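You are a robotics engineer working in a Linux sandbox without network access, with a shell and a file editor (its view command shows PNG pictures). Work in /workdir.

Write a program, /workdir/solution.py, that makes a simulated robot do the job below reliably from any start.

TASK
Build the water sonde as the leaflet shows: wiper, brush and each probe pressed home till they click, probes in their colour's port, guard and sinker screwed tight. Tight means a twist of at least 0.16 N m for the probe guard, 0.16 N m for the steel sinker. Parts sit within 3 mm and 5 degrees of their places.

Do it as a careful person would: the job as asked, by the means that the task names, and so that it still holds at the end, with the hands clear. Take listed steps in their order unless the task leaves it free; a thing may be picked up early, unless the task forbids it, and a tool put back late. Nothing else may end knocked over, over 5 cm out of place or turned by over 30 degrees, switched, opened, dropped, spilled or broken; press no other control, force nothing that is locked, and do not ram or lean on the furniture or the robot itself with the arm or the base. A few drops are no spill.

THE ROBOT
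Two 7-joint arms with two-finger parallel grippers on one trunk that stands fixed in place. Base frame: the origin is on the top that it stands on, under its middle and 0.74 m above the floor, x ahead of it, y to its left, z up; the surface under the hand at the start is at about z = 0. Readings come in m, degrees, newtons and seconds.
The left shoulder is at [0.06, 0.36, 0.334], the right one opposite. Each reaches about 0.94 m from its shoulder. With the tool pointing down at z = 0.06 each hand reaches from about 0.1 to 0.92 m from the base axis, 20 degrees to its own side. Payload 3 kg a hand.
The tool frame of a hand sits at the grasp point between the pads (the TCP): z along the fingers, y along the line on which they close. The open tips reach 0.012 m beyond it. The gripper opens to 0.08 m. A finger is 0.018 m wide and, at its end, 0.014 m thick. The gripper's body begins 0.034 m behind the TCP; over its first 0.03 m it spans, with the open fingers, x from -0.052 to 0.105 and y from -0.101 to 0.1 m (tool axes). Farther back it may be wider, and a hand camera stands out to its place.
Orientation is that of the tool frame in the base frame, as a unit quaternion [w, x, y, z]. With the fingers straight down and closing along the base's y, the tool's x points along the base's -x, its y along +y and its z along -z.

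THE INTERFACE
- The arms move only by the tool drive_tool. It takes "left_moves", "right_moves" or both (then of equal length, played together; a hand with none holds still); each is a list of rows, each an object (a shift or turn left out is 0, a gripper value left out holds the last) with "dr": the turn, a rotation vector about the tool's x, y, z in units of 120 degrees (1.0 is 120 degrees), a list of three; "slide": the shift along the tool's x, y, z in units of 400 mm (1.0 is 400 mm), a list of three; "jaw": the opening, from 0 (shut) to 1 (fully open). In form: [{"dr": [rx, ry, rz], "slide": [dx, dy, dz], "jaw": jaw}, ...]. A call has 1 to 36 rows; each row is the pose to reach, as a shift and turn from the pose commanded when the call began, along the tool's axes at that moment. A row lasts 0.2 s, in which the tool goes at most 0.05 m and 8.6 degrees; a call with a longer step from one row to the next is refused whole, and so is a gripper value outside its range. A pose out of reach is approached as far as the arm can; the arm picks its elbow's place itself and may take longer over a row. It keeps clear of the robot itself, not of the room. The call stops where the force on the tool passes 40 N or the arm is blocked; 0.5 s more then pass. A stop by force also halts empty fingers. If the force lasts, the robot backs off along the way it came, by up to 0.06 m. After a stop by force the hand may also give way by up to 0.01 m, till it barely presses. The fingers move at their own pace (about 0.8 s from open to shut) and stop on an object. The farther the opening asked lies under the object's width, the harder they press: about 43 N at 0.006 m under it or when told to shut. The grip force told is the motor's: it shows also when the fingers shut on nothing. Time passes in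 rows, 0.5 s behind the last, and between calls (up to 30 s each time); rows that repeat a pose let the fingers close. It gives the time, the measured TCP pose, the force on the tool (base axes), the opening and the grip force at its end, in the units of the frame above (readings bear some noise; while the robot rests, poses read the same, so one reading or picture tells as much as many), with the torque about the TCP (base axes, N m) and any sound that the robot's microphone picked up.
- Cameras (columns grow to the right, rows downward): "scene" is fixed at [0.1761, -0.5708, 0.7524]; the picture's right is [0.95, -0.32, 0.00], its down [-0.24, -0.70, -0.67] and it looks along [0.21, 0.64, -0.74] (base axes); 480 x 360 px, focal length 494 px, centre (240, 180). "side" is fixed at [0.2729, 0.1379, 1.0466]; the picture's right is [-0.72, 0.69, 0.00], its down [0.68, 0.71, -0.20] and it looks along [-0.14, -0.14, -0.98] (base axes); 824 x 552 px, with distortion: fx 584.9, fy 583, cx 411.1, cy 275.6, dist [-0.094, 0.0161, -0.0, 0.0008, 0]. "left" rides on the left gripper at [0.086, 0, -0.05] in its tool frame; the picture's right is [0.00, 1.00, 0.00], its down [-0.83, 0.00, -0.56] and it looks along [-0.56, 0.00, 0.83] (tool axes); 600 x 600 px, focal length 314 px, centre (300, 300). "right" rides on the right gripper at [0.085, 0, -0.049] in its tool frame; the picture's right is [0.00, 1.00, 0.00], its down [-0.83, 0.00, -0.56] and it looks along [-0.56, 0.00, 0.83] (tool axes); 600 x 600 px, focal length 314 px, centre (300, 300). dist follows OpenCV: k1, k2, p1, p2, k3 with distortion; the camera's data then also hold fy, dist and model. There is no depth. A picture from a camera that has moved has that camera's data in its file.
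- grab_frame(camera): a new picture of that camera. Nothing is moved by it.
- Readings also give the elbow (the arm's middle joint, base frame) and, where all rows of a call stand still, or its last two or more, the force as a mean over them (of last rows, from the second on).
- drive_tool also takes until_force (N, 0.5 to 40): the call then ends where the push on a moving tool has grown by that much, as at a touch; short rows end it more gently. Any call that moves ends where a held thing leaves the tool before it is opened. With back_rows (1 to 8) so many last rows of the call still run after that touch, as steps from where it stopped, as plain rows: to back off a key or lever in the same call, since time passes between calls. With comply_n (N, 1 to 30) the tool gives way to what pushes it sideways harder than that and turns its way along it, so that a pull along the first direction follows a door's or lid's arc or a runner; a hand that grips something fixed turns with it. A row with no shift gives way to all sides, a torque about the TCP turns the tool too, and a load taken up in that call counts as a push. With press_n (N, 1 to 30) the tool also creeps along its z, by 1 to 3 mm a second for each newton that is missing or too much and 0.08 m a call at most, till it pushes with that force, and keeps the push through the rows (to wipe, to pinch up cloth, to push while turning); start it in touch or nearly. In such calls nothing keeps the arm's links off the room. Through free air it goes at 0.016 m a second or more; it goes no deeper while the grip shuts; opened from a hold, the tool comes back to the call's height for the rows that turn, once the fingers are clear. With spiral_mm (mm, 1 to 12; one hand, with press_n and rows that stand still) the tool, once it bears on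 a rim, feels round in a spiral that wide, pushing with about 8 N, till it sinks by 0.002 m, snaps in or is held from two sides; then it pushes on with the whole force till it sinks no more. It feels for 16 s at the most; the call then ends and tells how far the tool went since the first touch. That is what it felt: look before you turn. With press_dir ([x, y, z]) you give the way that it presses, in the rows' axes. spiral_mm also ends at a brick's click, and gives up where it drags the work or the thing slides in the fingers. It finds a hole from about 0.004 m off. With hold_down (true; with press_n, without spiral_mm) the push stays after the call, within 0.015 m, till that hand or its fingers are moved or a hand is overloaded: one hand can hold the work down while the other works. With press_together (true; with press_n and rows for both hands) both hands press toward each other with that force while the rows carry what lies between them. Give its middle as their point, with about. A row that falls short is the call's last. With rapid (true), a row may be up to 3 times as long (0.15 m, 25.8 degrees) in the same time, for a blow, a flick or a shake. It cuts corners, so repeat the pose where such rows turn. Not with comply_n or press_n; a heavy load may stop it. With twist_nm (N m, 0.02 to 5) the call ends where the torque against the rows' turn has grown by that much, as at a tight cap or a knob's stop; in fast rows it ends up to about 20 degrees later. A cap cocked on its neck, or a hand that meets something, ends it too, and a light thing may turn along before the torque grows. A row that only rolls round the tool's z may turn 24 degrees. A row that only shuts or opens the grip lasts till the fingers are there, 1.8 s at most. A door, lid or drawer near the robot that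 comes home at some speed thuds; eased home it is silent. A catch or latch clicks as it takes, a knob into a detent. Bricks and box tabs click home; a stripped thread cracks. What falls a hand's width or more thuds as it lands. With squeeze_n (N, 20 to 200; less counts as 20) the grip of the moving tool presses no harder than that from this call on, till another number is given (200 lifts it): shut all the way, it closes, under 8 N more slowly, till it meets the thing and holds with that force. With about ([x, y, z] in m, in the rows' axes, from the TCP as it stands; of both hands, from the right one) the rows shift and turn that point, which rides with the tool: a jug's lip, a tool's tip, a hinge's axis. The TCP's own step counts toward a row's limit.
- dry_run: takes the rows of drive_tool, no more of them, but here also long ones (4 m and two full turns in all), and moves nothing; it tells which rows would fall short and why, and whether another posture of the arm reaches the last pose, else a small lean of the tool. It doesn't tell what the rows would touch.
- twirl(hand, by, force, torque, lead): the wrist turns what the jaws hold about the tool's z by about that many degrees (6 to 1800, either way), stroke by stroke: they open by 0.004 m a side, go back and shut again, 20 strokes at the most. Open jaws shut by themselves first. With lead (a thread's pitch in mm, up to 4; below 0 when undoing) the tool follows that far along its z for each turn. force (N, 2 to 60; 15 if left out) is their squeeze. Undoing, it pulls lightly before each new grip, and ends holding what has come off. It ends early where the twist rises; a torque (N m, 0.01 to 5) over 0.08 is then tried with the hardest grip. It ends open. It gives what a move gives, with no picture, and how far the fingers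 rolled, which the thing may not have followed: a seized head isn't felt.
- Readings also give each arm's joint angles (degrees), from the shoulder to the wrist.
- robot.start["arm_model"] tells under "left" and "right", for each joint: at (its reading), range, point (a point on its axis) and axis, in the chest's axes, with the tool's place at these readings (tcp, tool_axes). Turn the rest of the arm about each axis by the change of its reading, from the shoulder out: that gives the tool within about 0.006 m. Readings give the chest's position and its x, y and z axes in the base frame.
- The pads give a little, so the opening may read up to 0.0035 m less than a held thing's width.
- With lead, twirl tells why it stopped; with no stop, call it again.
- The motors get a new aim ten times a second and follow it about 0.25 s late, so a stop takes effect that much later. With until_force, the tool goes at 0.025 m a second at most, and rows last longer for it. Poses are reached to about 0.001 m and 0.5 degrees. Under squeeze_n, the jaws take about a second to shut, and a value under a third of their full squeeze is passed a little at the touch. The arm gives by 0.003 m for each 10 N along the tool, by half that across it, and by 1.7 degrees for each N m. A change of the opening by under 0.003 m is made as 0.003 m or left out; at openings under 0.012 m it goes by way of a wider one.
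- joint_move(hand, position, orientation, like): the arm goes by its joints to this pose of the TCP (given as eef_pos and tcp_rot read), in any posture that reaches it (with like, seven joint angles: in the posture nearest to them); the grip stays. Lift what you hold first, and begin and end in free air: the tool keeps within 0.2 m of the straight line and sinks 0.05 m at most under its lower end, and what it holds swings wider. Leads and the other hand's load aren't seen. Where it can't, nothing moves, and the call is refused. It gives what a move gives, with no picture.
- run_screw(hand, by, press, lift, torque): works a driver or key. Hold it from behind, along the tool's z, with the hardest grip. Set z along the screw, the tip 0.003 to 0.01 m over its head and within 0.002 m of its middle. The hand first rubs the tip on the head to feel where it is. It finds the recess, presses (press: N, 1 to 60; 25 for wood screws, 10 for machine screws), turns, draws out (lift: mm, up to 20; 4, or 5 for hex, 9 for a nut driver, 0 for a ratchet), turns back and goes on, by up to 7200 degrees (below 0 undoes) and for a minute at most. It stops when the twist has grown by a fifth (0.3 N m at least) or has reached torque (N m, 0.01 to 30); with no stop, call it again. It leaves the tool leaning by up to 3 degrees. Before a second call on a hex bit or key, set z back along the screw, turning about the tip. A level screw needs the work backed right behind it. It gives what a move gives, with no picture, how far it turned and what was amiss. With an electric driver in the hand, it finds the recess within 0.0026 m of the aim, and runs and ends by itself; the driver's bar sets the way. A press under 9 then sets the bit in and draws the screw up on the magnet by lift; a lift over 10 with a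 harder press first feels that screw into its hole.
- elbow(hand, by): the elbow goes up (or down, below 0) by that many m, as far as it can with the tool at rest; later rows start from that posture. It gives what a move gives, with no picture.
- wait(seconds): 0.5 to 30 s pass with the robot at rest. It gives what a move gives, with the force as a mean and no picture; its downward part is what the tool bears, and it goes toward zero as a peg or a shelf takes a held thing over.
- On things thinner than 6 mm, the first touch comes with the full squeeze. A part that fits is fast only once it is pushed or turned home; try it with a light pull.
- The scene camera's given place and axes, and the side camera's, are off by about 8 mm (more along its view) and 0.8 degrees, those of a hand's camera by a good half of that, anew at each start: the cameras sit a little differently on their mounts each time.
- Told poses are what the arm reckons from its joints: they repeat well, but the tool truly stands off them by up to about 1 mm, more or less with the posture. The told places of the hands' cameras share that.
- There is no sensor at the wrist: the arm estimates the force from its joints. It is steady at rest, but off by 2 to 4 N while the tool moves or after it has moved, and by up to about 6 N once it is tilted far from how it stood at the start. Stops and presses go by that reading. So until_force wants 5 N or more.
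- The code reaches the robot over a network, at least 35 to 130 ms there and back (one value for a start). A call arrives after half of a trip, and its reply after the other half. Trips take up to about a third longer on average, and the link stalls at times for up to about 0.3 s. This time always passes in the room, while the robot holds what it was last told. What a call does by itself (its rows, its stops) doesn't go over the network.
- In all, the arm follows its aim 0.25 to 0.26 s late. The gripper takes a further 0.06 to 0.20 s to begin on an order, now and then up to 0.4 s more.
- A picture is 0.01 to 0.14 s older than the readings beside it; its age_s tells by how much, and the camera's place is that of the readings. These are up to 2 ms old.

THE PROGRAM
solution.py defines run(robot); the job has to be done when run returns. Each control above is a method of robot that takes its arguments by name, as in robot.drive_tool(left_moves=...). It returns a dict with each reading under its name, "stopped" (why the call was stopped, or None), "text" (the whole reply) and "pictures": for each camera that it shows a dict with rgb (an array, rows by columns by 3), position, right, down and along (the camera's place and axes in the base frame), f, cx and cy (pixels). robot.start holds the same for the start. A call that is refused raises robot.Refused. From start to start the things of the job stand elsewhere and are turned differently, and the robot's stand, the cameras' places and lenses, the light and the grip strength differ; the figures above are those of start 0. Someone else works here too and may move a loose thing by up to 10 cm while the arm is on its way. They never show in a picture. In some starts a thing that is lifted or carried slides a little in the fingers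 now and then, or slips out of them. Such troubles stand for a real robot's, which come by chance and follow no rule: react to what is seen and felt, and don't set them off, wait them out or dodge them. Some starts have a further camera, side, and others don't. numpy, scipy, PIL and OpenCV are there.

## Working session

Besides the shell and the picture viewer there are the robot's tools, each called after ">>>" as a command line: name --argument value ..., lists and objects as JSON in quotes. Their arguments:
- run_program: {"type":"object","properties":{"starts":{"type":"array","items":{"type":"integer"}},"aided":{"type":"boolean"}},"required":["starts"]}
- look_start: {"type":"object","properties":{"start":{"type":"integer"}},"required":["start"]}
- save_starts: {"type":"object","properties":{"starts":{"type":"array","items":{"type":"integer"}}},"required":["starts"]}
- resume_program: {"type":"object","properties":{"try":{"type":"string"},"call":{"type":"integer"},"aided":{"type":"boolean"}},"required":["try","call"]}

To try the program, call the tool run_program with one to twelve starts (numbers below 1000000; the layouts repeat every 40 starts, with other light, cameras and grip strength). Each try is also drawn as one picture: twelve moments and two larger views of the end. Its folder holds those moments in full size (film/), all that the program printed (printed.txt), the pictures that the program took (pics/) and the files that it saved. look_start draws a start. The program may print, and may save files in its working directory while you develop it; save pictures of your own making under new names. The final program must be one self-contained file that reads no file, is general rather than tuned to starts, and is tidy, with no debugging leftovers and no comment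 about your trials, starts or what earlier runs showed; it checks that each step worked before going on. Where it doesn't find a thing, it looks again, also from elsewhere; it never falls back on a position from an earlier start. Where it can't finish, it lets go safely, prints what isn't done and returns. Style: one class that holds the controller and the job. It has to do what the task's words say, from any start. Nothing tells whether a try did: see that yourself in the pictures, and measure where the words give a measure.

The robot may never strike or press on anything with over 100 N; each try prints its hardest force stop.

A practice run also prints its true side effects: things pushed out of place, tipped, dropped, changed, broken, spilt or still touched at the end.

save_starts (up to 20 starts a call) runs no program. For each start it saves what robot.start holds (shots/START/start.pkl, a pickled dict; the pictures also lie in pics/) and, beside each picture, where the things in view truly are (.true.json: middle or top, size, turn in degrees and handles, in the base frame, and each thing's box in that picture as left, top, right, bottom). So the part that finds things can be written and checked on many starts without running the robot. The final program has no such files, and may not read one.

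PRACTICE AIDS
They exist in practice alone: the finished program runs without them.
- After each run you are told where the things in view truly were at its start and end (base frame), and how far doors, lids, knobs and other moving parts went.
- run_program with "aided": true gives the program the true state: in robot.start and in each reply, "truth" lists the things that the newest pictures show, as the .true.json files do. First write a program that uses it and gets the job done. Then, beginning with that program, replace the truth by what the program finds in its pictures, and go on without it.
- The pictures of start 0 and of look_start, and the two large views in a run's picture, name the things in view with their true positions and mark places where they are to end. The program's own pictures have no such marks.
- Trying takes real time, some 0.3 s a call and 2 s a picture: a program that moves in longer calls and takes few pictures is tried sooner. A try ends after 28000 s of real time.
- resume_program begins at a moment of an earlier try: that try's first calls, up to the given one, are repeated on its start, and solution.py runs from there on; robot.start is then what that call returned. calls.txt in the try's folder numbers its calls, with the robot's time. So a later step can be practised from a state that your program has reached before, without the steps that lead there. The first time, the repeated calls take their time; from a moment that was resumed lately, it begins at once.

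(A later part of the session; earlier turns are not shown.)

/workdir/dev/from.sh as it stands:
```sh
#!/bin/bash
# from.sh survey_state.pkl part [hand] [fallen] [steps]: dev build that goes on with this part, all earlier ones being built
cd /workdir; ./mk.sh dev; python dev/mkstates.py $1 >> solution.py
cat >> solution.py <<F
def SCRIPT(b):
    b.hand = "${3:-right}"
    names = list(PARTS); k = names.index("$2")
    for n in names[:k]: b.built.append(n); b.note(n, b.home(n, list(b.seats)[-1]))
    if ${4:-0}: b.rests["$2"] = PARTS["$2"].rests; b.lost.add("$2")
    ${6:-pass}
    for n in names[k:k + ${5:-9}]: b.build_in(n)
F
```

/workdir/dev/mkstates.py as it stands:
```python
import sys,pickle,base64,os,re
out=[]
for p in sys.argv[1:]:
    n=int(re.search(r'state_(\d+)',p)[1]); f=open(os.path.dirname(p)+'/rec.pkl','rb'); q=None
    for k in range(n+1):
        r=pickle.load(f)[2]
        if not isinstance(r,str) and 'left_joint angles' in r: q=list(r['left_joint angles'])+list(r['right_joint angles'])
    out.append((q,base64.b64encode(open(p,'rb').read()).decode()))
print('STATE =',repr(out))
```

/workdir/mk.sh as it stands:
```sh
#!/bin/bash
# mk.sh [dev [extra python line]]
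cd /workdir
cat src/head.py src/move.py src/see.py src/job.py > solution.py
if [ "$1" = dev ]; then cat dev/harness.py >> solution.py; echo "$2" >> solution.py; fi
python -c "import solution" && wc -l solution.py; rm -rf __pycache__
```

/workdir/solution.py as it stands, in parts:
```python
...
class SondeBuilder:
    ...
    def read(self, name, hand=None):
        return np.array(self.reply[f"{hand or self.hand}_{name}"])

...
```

```bash
cd /workdir; cat runs/064_start413/printed.txt | cut -c1-200 | head -20; sed -n 195,222p runs/064_start413/calls.txt | cut -c1-150; ls runs/065_start413; cat runs/069_start406/printed.txt | head
```

```text
Trouble with the guard: it slipped out of the fingers
Trouble with the guard: there is no way to take it
Trouble with the guard: there is no way to take it
Trouble with the guard: there is no way to take it
Trouble with the guard: there is no way to take it
Trouble with the guard: there is no way to take it
Trouble with the guard: there is no way to take it
Trouble with the guard: there is no way to take it
Trouble with the guard: there is no way to take it
Trouble with the guard: there is no way to take it
Stopped (guard: there is no way to take it). Not built in: guard, sinker
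195 340.7 s joint_move
196 340.8 s dry_run
197 344.4 s drive_tool
198 344.4 s grab_frame
199 345.7 s drive_tool
200 347.5 s drive_tool
201 349.7 s drive_tool
202 350.9 s drive_tool
203 351.8 s drive_tool
204 352.3 s dry_run
205 356.7 s drive_tool
206 357.9 s drive_tool
207 359.1 s drive_tool
208 365.2 s dry_run
209 367.6 s drive_tool
210 367.7 s grab_frame
211 367.9 s dry_run
212 370.1 s drive_tool
213 370.2 s grab_frame
214 372.4 s dry_run
215 374.6 s drive_tool
216 374.7 s grab_frame
217 374.9 s dry_run
218 377.1 s drive_tool
219 377.2 s grab_frame
220 381.4 s dry_run
221 385.2 s drive_tool
222 385.3 s grab_frame
calls.txt
film
film.png
log.txt
pics
printed.txt
rec.pkl
solution.py
state_55.pkl
state_survey.pkl
Trouble with the sinker: stopped in row 4 (right hand): the force on the tool passed its limit at 40 N (the readings are from after the stop); the commanded pose is now the measured one
Trouble with the sinker: there is no way to take it
Trouble with the sinker: there is no way to take it
Trouble with the sinker: it is not found
Trouble with the sinker: there is no way to take it
Trouble with the sinker: there is no way to take it
Trouble with the sinker: there is no way to take it
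Trouble with the sinker: there is no way to take it
Trouble with the sinker: there is no way to take it
Trouble with the sinker: there is no way to take it
```

```bash
cd /workdir; ls runs/064_start413/pics | tail -30 | head -12; dev/from.sh runs/065_start413/state_55.pkl guard left 1
```

```text
375_left.json
375_left.png
378_left.json
378_left.png
382_left.json
382_left.png
385_left.json
385_left.png
389_left.json
389_left.png
395_left.json
395_left.png
1665 solution.py
```

>>> resume_program --try "064_start413" --call 207 --aided true

```text
start 413: the program ran to its end; ended at 1218 s after 501 calls; force stops 0; side effects: none; picture: runs/071_start413/film.png
truly, at the start (base frame, m): wiper motor middle [0.151, 0.118, 0.052], turned -118.0 degrees; acidity probe middle [0.219, 0.138, 0.047], turned -118.0 degrees; conductivity probe middle [0.198, 0.206, 0.047], turned -118.0 degrees; oxygen probe middle [0.195, 0.094, 0.047], turned -118.0 degrees; turbidity probe middle [0.175, 0.162, 0.047], turned -118.0 degrees; nitrate probe middle [0.242, 0.182, 0.047], turned -118.0 degrees; wiper brush middle [0.372, -0.103, 0.008], turned 94.0 degrees; probe guard middle [0.171, -0.215, 0.043], turned -23.0 degrees; steel sinker middle [0.198, -0.026, 0.011], turned 47.0 degrees; leaflet middle [0.556, -0.123, 0.133], turned -105.0 degrees; bleed knob middle [0.39, 0.46, 0.01], turned -90.0 degrees; extraction cartridge middle [0.295, 0.441, 0.047], turned -90.0 degrees; extraction cartridge middle [0.295, 0.487, 0.047], turned -90.0 degrees; vacuum gauge middle [0.4, 0.55, 0.017], turned -90.0 degrees; extraction cartridge middle [0.295, 0.533, 0.047], turned -90.0 degrees; flow valve middle [0.245, 0.441, 0.025], turned -90.0 degrees
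truly, at the end (base frame, m): wiper motor middle [0.29, 0.0, 0.135], turned 125.0 degrees; acidity probe middle [0.261, 0.0, 0.13], turned 161.0 degrees; conductivity probe middle [0.281, -0.028, 0.13], turned -144.0 degrees; oxygen probe middle [0.313, -0.017, 0.13], turned 132.0 degrees; turbidity probe middle [0.314, 0.017, 0.13], turned -37.0 degrees; nitrate probe middle [0.281, 0.027, 0.13], turned -146.0 degrees; wiper brush middle [0.29, 0.0, 0.176], turned 91.0 degrees; probe guard middle [0.29, 0.0, 0.161], turned -32.0 degrees; steel sinker middle [0.29, 0.0, 0.225], turned 78.0 degrees; probe block middle [0.197, 0.15, 0.011], turned -118.0 degrees; leaflet middle [0.556, -0.123, 0.133], turned -105.0 degrees
Trouble with the guard: it is not found
Trouble with the guard: it slipped out of the fingers
Trouble with the guard: a pose is out of reach
Trouble with the guard: a pose is out of reach
Trouble with the guard: a pose is out of reach
Trouble with the guard: a pose is out of reach
Trouble with the guard: a pose is out of reach
Trouble with the sinker: it is not where it was
time 1218.1
```

```bash
cd /workdir; grep -v "^  #[0-9]* t" runs/071_start413/log.txt | cut -c1-230 | head -120
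```

```text
note wiper [ 0.2902 -0.0001  0.093 ] err[0.2 -0.1 0.0] yaw 89.7 true 125.0 tilt 0
note red probe [ 0.2811 -0.0276  0.093 ] err[0.1 0.4 0.0] yaw 71.7 true -144.0 tilt 1
note yellow probe [ 0.3136 -0.0173  0.093 ] err[0.6 -0.3 0.0] yaw 143.7 true 132.0 tilt 0
note green probe [0.3138 0.0168 0.093 ] err[-0.2 -0.2 0.0] yaw -144.3 true -37.0 tilt 1
note blue probe [0.2612 0.     0.093 ] err[0.2 0.0 0.0] yaw -0.3 true 161.0 tilt 1
note purple probe [0.2814 0.0275 0.093 ] err[0.4 0.5 0.0] yaw -72.3 true -146.0 tilt 1
note brush [ 0.2902 -0.0001  0.168 ] err[0.2 -0.1 -0.2] yaw 89.7 true 91.0 tilt 0
===== guard after call 0
plan sinker 0 right tilt -12 w 0.042 skew 0 cost 6.8 5.4s
find guard [3, 6] r0.03 err[-364.3 -708.4 0.1] yaw 49.2 true -100.0 tilt 90
find guard [9, 12] r0.26 err[-57.4 -748.4 31.0] yaw 140.2 true -100.0 tilt 90
note guard [ 0.4999 -0.2857  0.0207] err[-57.4 -748.4 31.0] yaw 140.2 true -100.0 tilt 90
find guard [15, 18, 23] r0.10 err[-99.2 -754.0 23.5] yaw 0.0 true -100.0 tilt 90
find guard [15, 18, 23] r0.11 err[-16.7 -736.0 0.1] yaw 0.7 true -100.0 tilt 90
find guard [15, 18, 23] r0.10 err[-118.3 -726.6 12.7] yaw 165.0 true -100.0 tilt 90
find guard [28, 31] r0.18 err[-59.6 -640.0 23.5] yaw 0.0 true -100.0 tilt 90
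find guard [34, 37] r0.19 err[-327.0 -294.4 0.1] yaw 151.3 true -100.0 tilt 90
find guard [40, 43] r0.15 err[-342.7 -355.2 0.1] yaw -118.1 true -100.0 tilt 90
find guard [50, 53] r0.14 err[-35.2 -606.9 0.1] yaw -77.8 true -100.0 tilt 90
RECOVER
plan sinker 0 right tilt -12 w 0.042 skew 0 cost 5.8 4.8s
find guard [57, 60] r0.05 err[-369.1 -699.3 0.1] yaw 41.8 true -100.0 tilt 90
find guard [63, 66] r0.23 err[-93.7 -730.0 23.5] yaw 0.0 true -100.0 tilt 90
note guard [ 0.4333 -0.242   0.    ] err[-93.7 -730.0 23.5] yaw 0.0 true -100.0 tilt 90
find guard [69, 72, 76] r0.08 err[-80.6 -717.8 23.5] yaw 0.0 true -100.0 tilt 90
find guard [69, 72, 76] r0.10 err[-101.5 -735.9 0.1] yaw -28.6 true -100.0 tilt 90
find guard [69, 72, 76] r0.09 err[-84.8 -732.9 17.9] yaw -18.4 true -100.0 tilt 90
find guard [79, 82] r0.19 err[-58.6 -638.2 23.5] yaw 0.0 true -100.0 tilt 90
find guard [85, 88] r0.39 err[-29.5 -24.0 38.9] yaw -79.6 true -100.0 tilt 90
note guard [0.4905 0.5028 0.0285] err[-29.5 -24.0 38.9] yaw -79.6 true -100.0 tilt 90
find guard [95, 98, 102] r0.20 err[-25.2 1.7 23.5] yaw 0.0 true -100.0 tilt 90
find guard [95, 98, 102] r0.63 err[-0.6 -0.5 0.1] yaw -9.2 true -100.0 tilt 90
find guard [95, 98, 102] r0.24 err[-34.3 9.0 10.1] yaw 177.6 true -100.0 tilt 90
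note guard [0.4617 0.4979 0.0421] err[-0.6 -0.5 0.1] yaw -9.2 true -100.0 tilt 90
plan guard 0 None 0.0s
plan guard 3 left tilt -80 w 0.0125 skew 0 cost 13.3 0.7s
plan guard 18 left tilt -92 w 0.0125 skew 0 cost 5.6 0.5s
hover guard #105 r0.50 d [ 0.6 -0.   0. ] err[-0.1 -0.8 0.1] yaw -9.4 true -100.0 tilt 90
note guard [0.486  0.2602 0.0434] err[1.5 2.6 0.9] yaw 0.4 true -89.0 tilt 92
find guard [122, 125] r0.68 err[-0.5 -0.2 -0.9] yaw -0.4 true -90.0 tilt 90
note guard [0.481  0.2582 0.0421] err[-0.5 -0.2 -0.9] yaw -0.4 true -90.0 tilt 90
plan guard 0 None 0.0s
plan guard 3 left tilt 35 w 0.0315 skew 0 cost 4.2 0.4s
hover guard #130 r0.52 d [-0.1 -0.7  0. ] err[-0.6 -1.0 -0.9] yaw -0.5 true -90.0 tilt 90
  #137 joint_move REFUSED it found no way there; nothing moved
RECOVER
note guard [0.4278 0.2345 0.1401] err[231.1 -52.1 129.0] yaw -13.1 true -8.0 tilt 151
plan sinker 0 right tilt -12 w 0.042 skew 0 cost 6.8 5.7s
find guard [147, 150] r0.16 err[340.7 -298.3 12.7] yaw 160.5 true 13.0 tilt 90
find guard [153, 156] r0.16 err[358.8 -307.2 12.7] yaw -100.7 true 13.0 tilt 90
find guard [159, 162] r0.21 err[241.8 -624.1 23.5] yaw 0.0 true 13.0 tilt 90
note guard [ 0.4408 -0.2481  0.    ] err[241.8 -624.1 23.5] yaw 0.0 true 13.0 tilt 90
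find guard [165, 168, 173] r0.09 err[244.0 -615.5 23.5] yaw 0.0 true 13.0 tilt 90
find guard [165, 168, 173] r0.10 err[264.0 -599.0 0.1] yaw -95.5 true 13.0 tilt 90
find guard [165, 168, 173] r0.10 err[283.7 -647.8 23.2] yaw 158.7 true 13.0 tilt 90
find guard [177, 180] r0.43 err[0.6 1.5 0.1] yaw -76.7 true 13.0 tilt 90
note guard [0.1846 0.4412 0.0421] err[0.6 1.5 0.1] yaw -76.7 true 13.0 tilt 90
find guard [183, 190, 195] r0.23 err[1.6 3.9 23.5] yaw 0.0 true 13.0 tilt 90
find guard [183, 190, 195] r0.46 err[0.9 0.9 0.1] yaw -76.9 true 13.0 tilt 90
find guard [183, 190, 195] r0.25 err[0.3 -4.5 12.7] yaw -65.2 true 13.0 tilt 90
note guard [0.1853 0.4408 0.0421] err[0.8 0.9 0.1] yaw -77.2 true 13.0 tilt 90
plan guard 0 None 0.0s
plan guard 3 left tilt 35 w 0.0315 skew 0 cost 8.9 0.9s
  #196 dry left hand would fall short: row 26 (row 26: the arm would meet the robot's body; short by 0.107 m and 0.0 degrees; no clear posture reaches the last pose from here; it does with the tool turned by [1.0, 9.0, 12.0] degre
  #199 dry left hand would fall short: row 26 (row 26: the arm would meet the robot's body; short by 0.1 m and 0.0 degrees; no clear posture reaches the last pose from here; it does with the tool turned by [1.0, 9.0, 12.0] degrees
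RECOVER
plan sinker 0 right tilt -12 w 0.042 skew 0 cost 6.8 5.3s
find guard [202, 205] r0.42 err[0.4 0.4 0.1] yaw -77.0 true 13.0 tilt 90
note guard [0.1846 0.4402 0.0421] err[0.4 0.4 0.1] yaw -77.0 true 13.0 tilt 90
find guard [209, 216, 221] r0.23 err[1.9 4.4 23.5] yaw 0.0 true 13.0 tilt 90
find guard [209, 216, 221] r0.46 err[1.1 0.9 0.1] yaw -77.0 true 13.0 tilt 90
find guard [209, 216, 221] r0.27 err[4.6 -4.2 10.1] yaw -88.5 true 13.0 tilt 90
note guard [0.1853 0.4404 0.0421] err[0.8 0.6 0.1] yaw -77.1 true 13.0 tilt 90
plan guard 0 None 0.0s
plan guard 3 right tilt 45 w 0.0315 skew 0 cost 9.9 1.1s
  #226 dry right hand would fall short: row 24, 25, 26 (row 24: the arm would meet the other arm; short by 0.011 m and 542.0 degrees; another posture of the arm reaches the last pose)
  #227 dry right hand would fall short: row 24, 25, 26 (row 24: the arm would meet the other arm; short by 0.011 m and 542.0 degrees; another posture of the arm reaches the last pose)
RECOVER
plan sinker 0 right tilt -12 w 0.042 skew 0 cost 5.8 4.5s
find guard [232, 235] r0.50 err[1.1 0.7 0.1] yaw -77.3 true 13.0 tilt 90
note guard [0.1857 0.4406 0.0421] err[1.1 0.7 0.1] yaw -77.3 true 13.0 tilt 90
find guard [238, 244] r0.20 err[3.8 -9.6 23.5] yaw 0.0 true 13.0 tilt 90
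find guard [238, 244] r0.44 err[0.9 1.4 0.1] yaw -77.4 true 13.0 tilt 90
find guard [238, 244] r0.31 err[7.9 -5.1 4.9] yaw -128.3 true 13.0 tilt 90
note guard [0.1851 0.4408 0.0421] err[0.6 0.9 0.1] yaw -77.2 true 13.0 tilt 90
plan guard 0 None 0.0s
plan guard 3 left tilt 35 w 0.0315 skew 0 cost 14.9 0.8s
plan guard 18 left tilt 45 w 0.0315 skew 0 cost 15.3 0.7s
  #247 dry left hand would fall short: row 26 (row 26: the arm would meet the robot's body; short by 0.104 m and 0.0 degrees; no clear posture reaches the last pose from here; it does with the tool turned by [1.0, 9.0, 12.0] degre
  #248 dry left hand would fall short: row 26 (row 26: the arm would meet the robot's body; short by 0.104 m and 0.0 degrees; no clear posture reaches the last pose from here; it does with the tool turned by [1.0, 9.0, 12.0] degre
RECOVER
plan sinker 0 right tilt -12 w 0.042 skew 0 cost 6.8 5.3s
find guard [251, 254] r0.41 err[0.5 1.0 0.1] yaw -76.9 true 13.0 tilt 90
note guard [0.1846 0.4408 0.0421] err[0.5 1.0 0.1] yaw -76.9 true 13.0 tilt 90
find guard [258, 265, 270] r0.24 err[3.2 4.8 23.5] yaw 0.0 true 13.0 tilt 90
find guard [258, 265, 270] r0.46 err[1.3 1.0 0.1] yaw -76.9 true 13.0 tilt 90
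find guard [258, 265, 270] r0.26 err[5.1 -4.7 12.7] yaw -88.1 true 13.0 tilt 90
note guard [0.1857 0.4408 0.0421] err[1.3 0.9 0.1] yaw -77.1 true 13.0 tilt 90
plan guard 0 None 0.0s
plan guard 3 right tilt 45 w 0.0315 skew 0 cost 15.8 1.4s
plan guard 18 right tilt -67 w 0.0315 skew 0 cost 13.8 0.7s
  #275 dry right hand would fall short: row 24 (row 24: the arm would meet the other arm; short by 0.008 m and 253.0 degrees; another posture of the arm reaches the last pose)
  #276 dry right hand would fall short: row 24 (row 24: the arm would meet the other arm; short by 0.008 m and 253.0 degrees; another posture of the arm reaches the last pose)
RECOVER
plan sinker 0 right tilt -12 w 0.042 skew 0 cost 5.8 4.4s
find guard [281, 284] r0.50 err[0.9 0.8 0.1] yaw -77.3 true 13.0 tilt 90
note guard [0.1855 0.4407 0.0421] err[0.9 0.8 0.1] yaw -77.3 true 13.0 tilt 90
find guard [287, 293] r0.20 err[4.5 -9.5 23.5] yaw 0.0 true 13.0 tilt 90
find guard [287, 293] r0.44 err[0.4 0.6 0.1] yaw -77.1 true 13.0 tilt 90
find guard [287, 293] r0.31 err[7.9 -5.3 4.9] yaw -128.8 true 13.0 tilt 90
note guard [0.1853 0.4405 0.0421] err[1.0 0.7 0.1] yaw -77.0 true 13.0 tilt 90
plan guard 0 None 0.0s
plan guard 3 right tilt -67 w 0.0315 skew 0 cost 16.3 1.1s
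plan guard 18 right tilt -67 w 0.0315 skew 0 cost 13.8 0.6s
  #298 dry right hand would fall short: row 26 (row 26: the arm would meet the robot's body; short by 0.029 m and 0.0 degrees; no clear posture reaches the last pose from here; it does with the tool turned by [-9.0, 8.0, 9.0] degr
  #299 dry right hand would fall short: row 26 (row 26: the arm would meet the robot's body; short by 0.029 m and 0.0 degrees; no clear posture reaches the last pose from here; it does with the tool turned by [-9.0, 8.0, 9.0] degr
RECOVER
plan sinker 0 right tilt -12 w 0.042 skew 0 cost 5.8 4.5s
find guard [302, 305] r0.50 err[1.3 1.2 0.1] yaw -77.2 true 13.0 tilt 90
note guard [0.1857 0.441  0.0421] err[1.3 1.2 0.1] yaw -77.2 true 13.0 tilt 90
```

View /workdir/runs/071_start413/film.png

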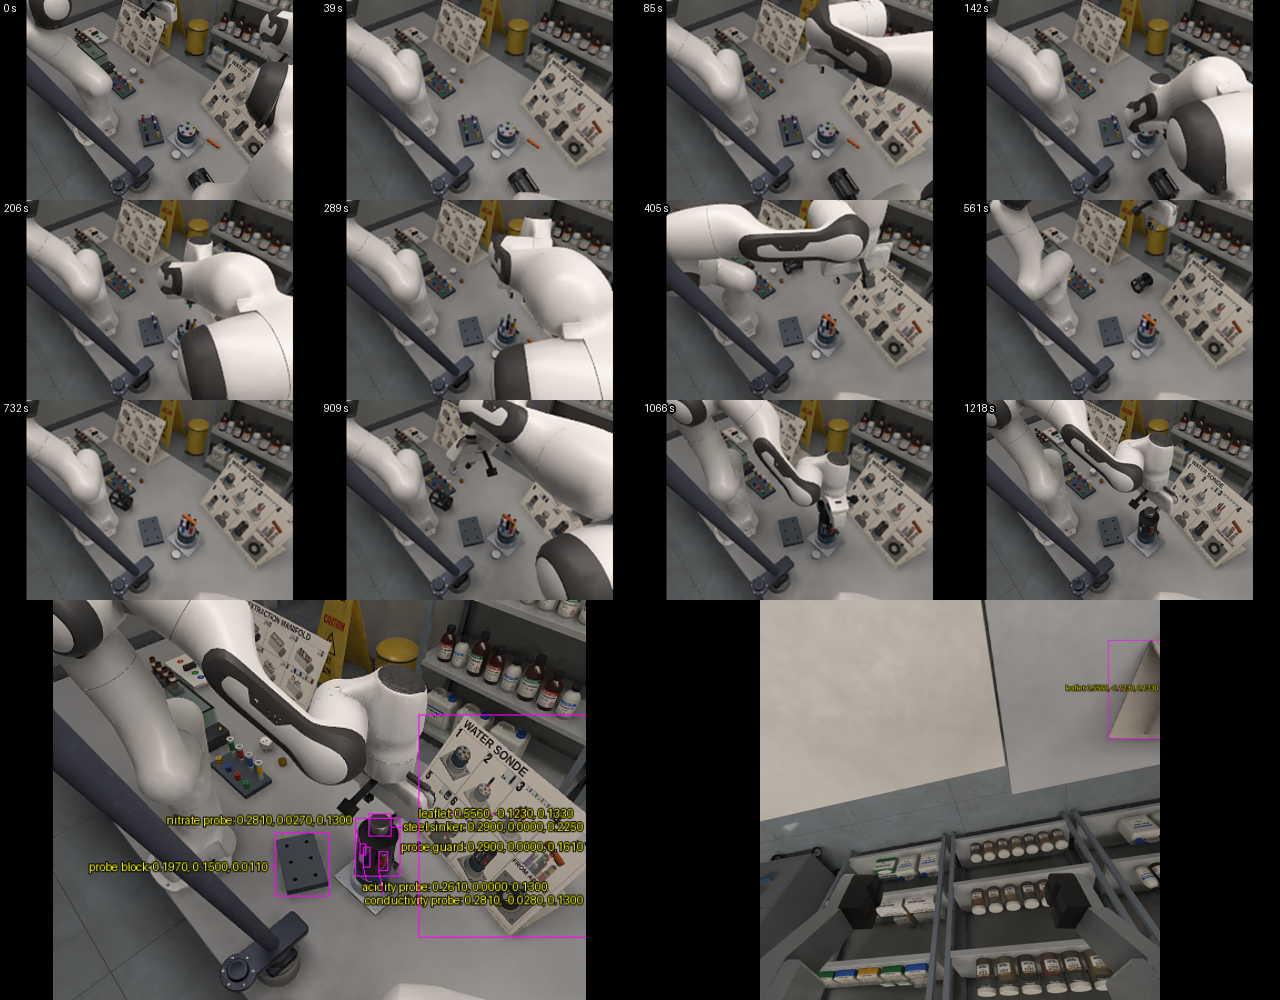

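```bash
cd /workdir; grep -E "^  #1(2[6-9]|3[0-9]|4[0-4]) " runs/071_start413/log.txt | cut -c1-220; grep -c leant runs/071_start413/log.txt; grep -v "^  #[0-9]* t" runs/071_start413/log.txt | cut -c1-200 | sed -n 121,160p
```

```text
  #126 t568.2 l 4  p[0.5143 0.3506 0.4504] F[1 1 0] Tz-0.20 g0.0798 q[61 -22 -50 113 -16 92 4]
  #127 t573.1 l JM  p[0.4114 0.2863 0.4500] F[0 -3 0] Tz-0.36 g0.0798 q[-76 29 97 104 -1 129 36]
  #129 t575.8 l 10  p[0.5990 0.2576 0.1919] F[-2 -4 1] Tz-0.30 g0.0478 q[-26 63 57 70 -24 121 32]
  #131 t577.2 l 3  p[0.5985 0.2564 0.0923] F[0 -2 1] Tz-0.24 g0.0478 q[-24 70 53 70 -29 113 30]
  #132 t579.0 l 6 {'until_force': 8} p[0.5994 0.2566 0.0719] F[0 -2 1] Tz-0.23 g0.0478 q[-23 72 52 68 -30 112 29]
  #133 t581.1 l 8 {'until_force': 8} p[0.5993 0.2572 0.0421] F[0 -3 0] Tz-0.43 g0.0478 q[-22 75 50 66 -30 111 28]
  #134 t582.3 l 1  p[0.5994 0.2572 0.0423] F[0 -3 1] Tz-0.41 g0.031 q[-22 75 50 66 -30 111 28]
  #135 t583.3 l 2  p[0.5988 0.2568 0.0921] F[2 -2 0] Tz-0.24 g0.031 q[-24 71 53 69 -29 114 30]
  #136 t586.6 l 12  p[0.4114 0.2862 0.4505] F[0 -2 0] Tz-0.26 g0.031 q[-78 20 95 104 2 130 27]
  #137 joint_move REFUSED it found no way there; nothing moved
  #139 t590.3 l 22  p[0.5025 0.2173 0.2304] F[2 0 0] Tz-0.06 g0.0 q[-67 66 85 118 -22 84 -45] heard: thud stopped in row 15 (left hand): the held thing left the tool; the commanded pose is now the measured one
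  #140 t591.5 l 1  p[0.5026 0.2174 0.2302] F[2 0 0] Tz-0.04 g0.04 q[-67 66 85 118 -22 84 -45]
  #141 t592.7 l 3  p[0.5020 0.2179 0.3307] F[-1 -1 0] Tz-0.08 g0.04 q[-69 62 95 113 -15 93 -41]
  #142 t600.5 l JM {'by': 0.1489836062096832} p[0.5023 0.2172 0.3304] F[-0 1 0] Tz0.04 g0.04 q[-49 13 57 112 23 96 -78]
  #143 t602.0 l 4  p[0.4448 0.2245 0.4508] F[0 -2 -1] Tz-0.24 g0.04 q[-54 -11 52 110 35 117 -84]
  #144 t605.0 l JM  p[0.4409 0.1397 0.4501] F[1 -1 1] Tz-0.22 g0.04 q[25 -15 4 116 3 89 10]
0
find guard [308, 314] r0.20 err[4.5 -9.1 23.5] yaw 0.0 true 13.0 tilt 90
find guard [308, 314] r0.44 err[0.8 0.4 0.1] yaw -76.9 true 13.0 tilt 90
find guard [308, 314] r0.31 err[7.9 -5.5 4.9] yaw -128.0 true 13.0 tilt 90
note guard [0.1852 0.4402 0.0421] err[1.1 0.4 0.1] yaw -76.9 true 13.0 tilt 90
plan guard 0 None 0.0s
plan guard 3 left tilt -67 w 0.0315 skew 0 cost 19.0 0.9s
plan guard 18 left tilt -67 w 0.0315 skew 0 cost 15.1 0.6s
hover guard #319 r0.70 d [-1.7  0.4  0. ] err[-0.4 0.9 0.1] yaw -76.7 true 13.0 tilt 90
  #326 joint_move REFUSED it found no way there; nothing moved
note guard [0.5505 0.2584 0.0001] err[-0.3 -0.5 -0.4] yaw -120.2 true -21.0 tilt 0
find guard [339, 342] r0.75 err[-1.2 -0.6 -0.5] yaw 0.0 true -21.0 tilt 0
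note guard [0.5508 0.2594 0.    ] err[-1.2 -0.6 -0.5] yaw 0.0 true -21.0 tilt 0
plan guard 0 left tilt 0 w 0.0315 skew 0 cost 0.9 0.9s
hover guard #347 r0.56 d [0.6 0.1 0. ] err[-0.6 -0.6 -0.5] yaw 0.0 true -21.0 tilt 0
held guard #356 r0.42 d [ 0.4 -0.  -0.7] err[-0.0 -0.2 -0.7] yaw 8.6 true -12.0 tilt 0
note guard [ 0.2894 -0.0002  0.0994] err[-0.4 -0.1 -0.1] yaw 9.0 true -12.0 tilt 0
===== sinker after call 411
find sinker [414, 417] r0.73 err[-0.5 0.3 0.0] yaw 0.0 true 47.0 tilt 0
note sinker [ 0.1975 -0.0257  0.    ] err[-0.5 0.3 0.0] yaw 0.0 true 47.0 tilt 0
plan sinker 0 left tilt 25 w 0.042 skew 0 cost 6.8 5.8s
hover sinker #422 r0.06 d [1.2 1.1 0. ] err[91.8 -24.6 0.0] yaw 0.0 true 40.0 tilt 0
RECOVER
find sinker [429, 432] r0.67 err[0.6 1.1 0.0] yaw 0.0 true 40.0 tilt 0
note sinker [0.1076 0.0011 0.    ] err[0.6 1.1 0.0] yaw 0.0 true 40.0 tilt 0
plan sinker 0 left tilt -45 w 0.042 skew 0 cost 8.4 5.4s
hover sinker #435 r0.62 d [-1.  -0.2  0. ] err[-0.3 0.9 0.0] yaw 0.0 true 40.0 tilt 0
held sinker #443 r0.45 d [ 0.1 -0.1  0.1] err[-0.8 0.0 -0.1] yaw 53.9 true 94.0 tilt 0
note sinker [ 0.2895 -0.0006  0.2178] err[-0.5 -0.6 -0.2] yaw 53.9 true 94.0 tilt 0
```

```bash
cd /workdir; ./mk.sh; python - <<'EOF'
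import ast,re
s=open('solution.py').read(); t=ast.parse(s)
names=[n.name for n in ast.walk(t) if isinstance(n,(ast.FunctionDef,ast.ClassDef))]+[x.id for n in t.body if isinstance(n,ast.Assign) for tt in n.targets for x in ast.walk(tt) if isinstance(x,ast.Name)]
print('unused',[n for n in set(names) if len(re.findall(r'\b'+n+r'\b',s))<2])
attrs=set(re.findall(r'self\.(\w+)',s)); print('attr once',[a for a in attrs if len(re.findall(r'\.'+a+r'\b',s))<2 and 'def '+a not in s])
print([l for l in s.split('\n') if re.search(r'truth|debug|open\(|pickle|start ?\d|trial|TODO',l)])
EOF
awk 'length>120' solution.py
```

```text
1576 solution.py
unused ['__init__']
attr once []
[]
```

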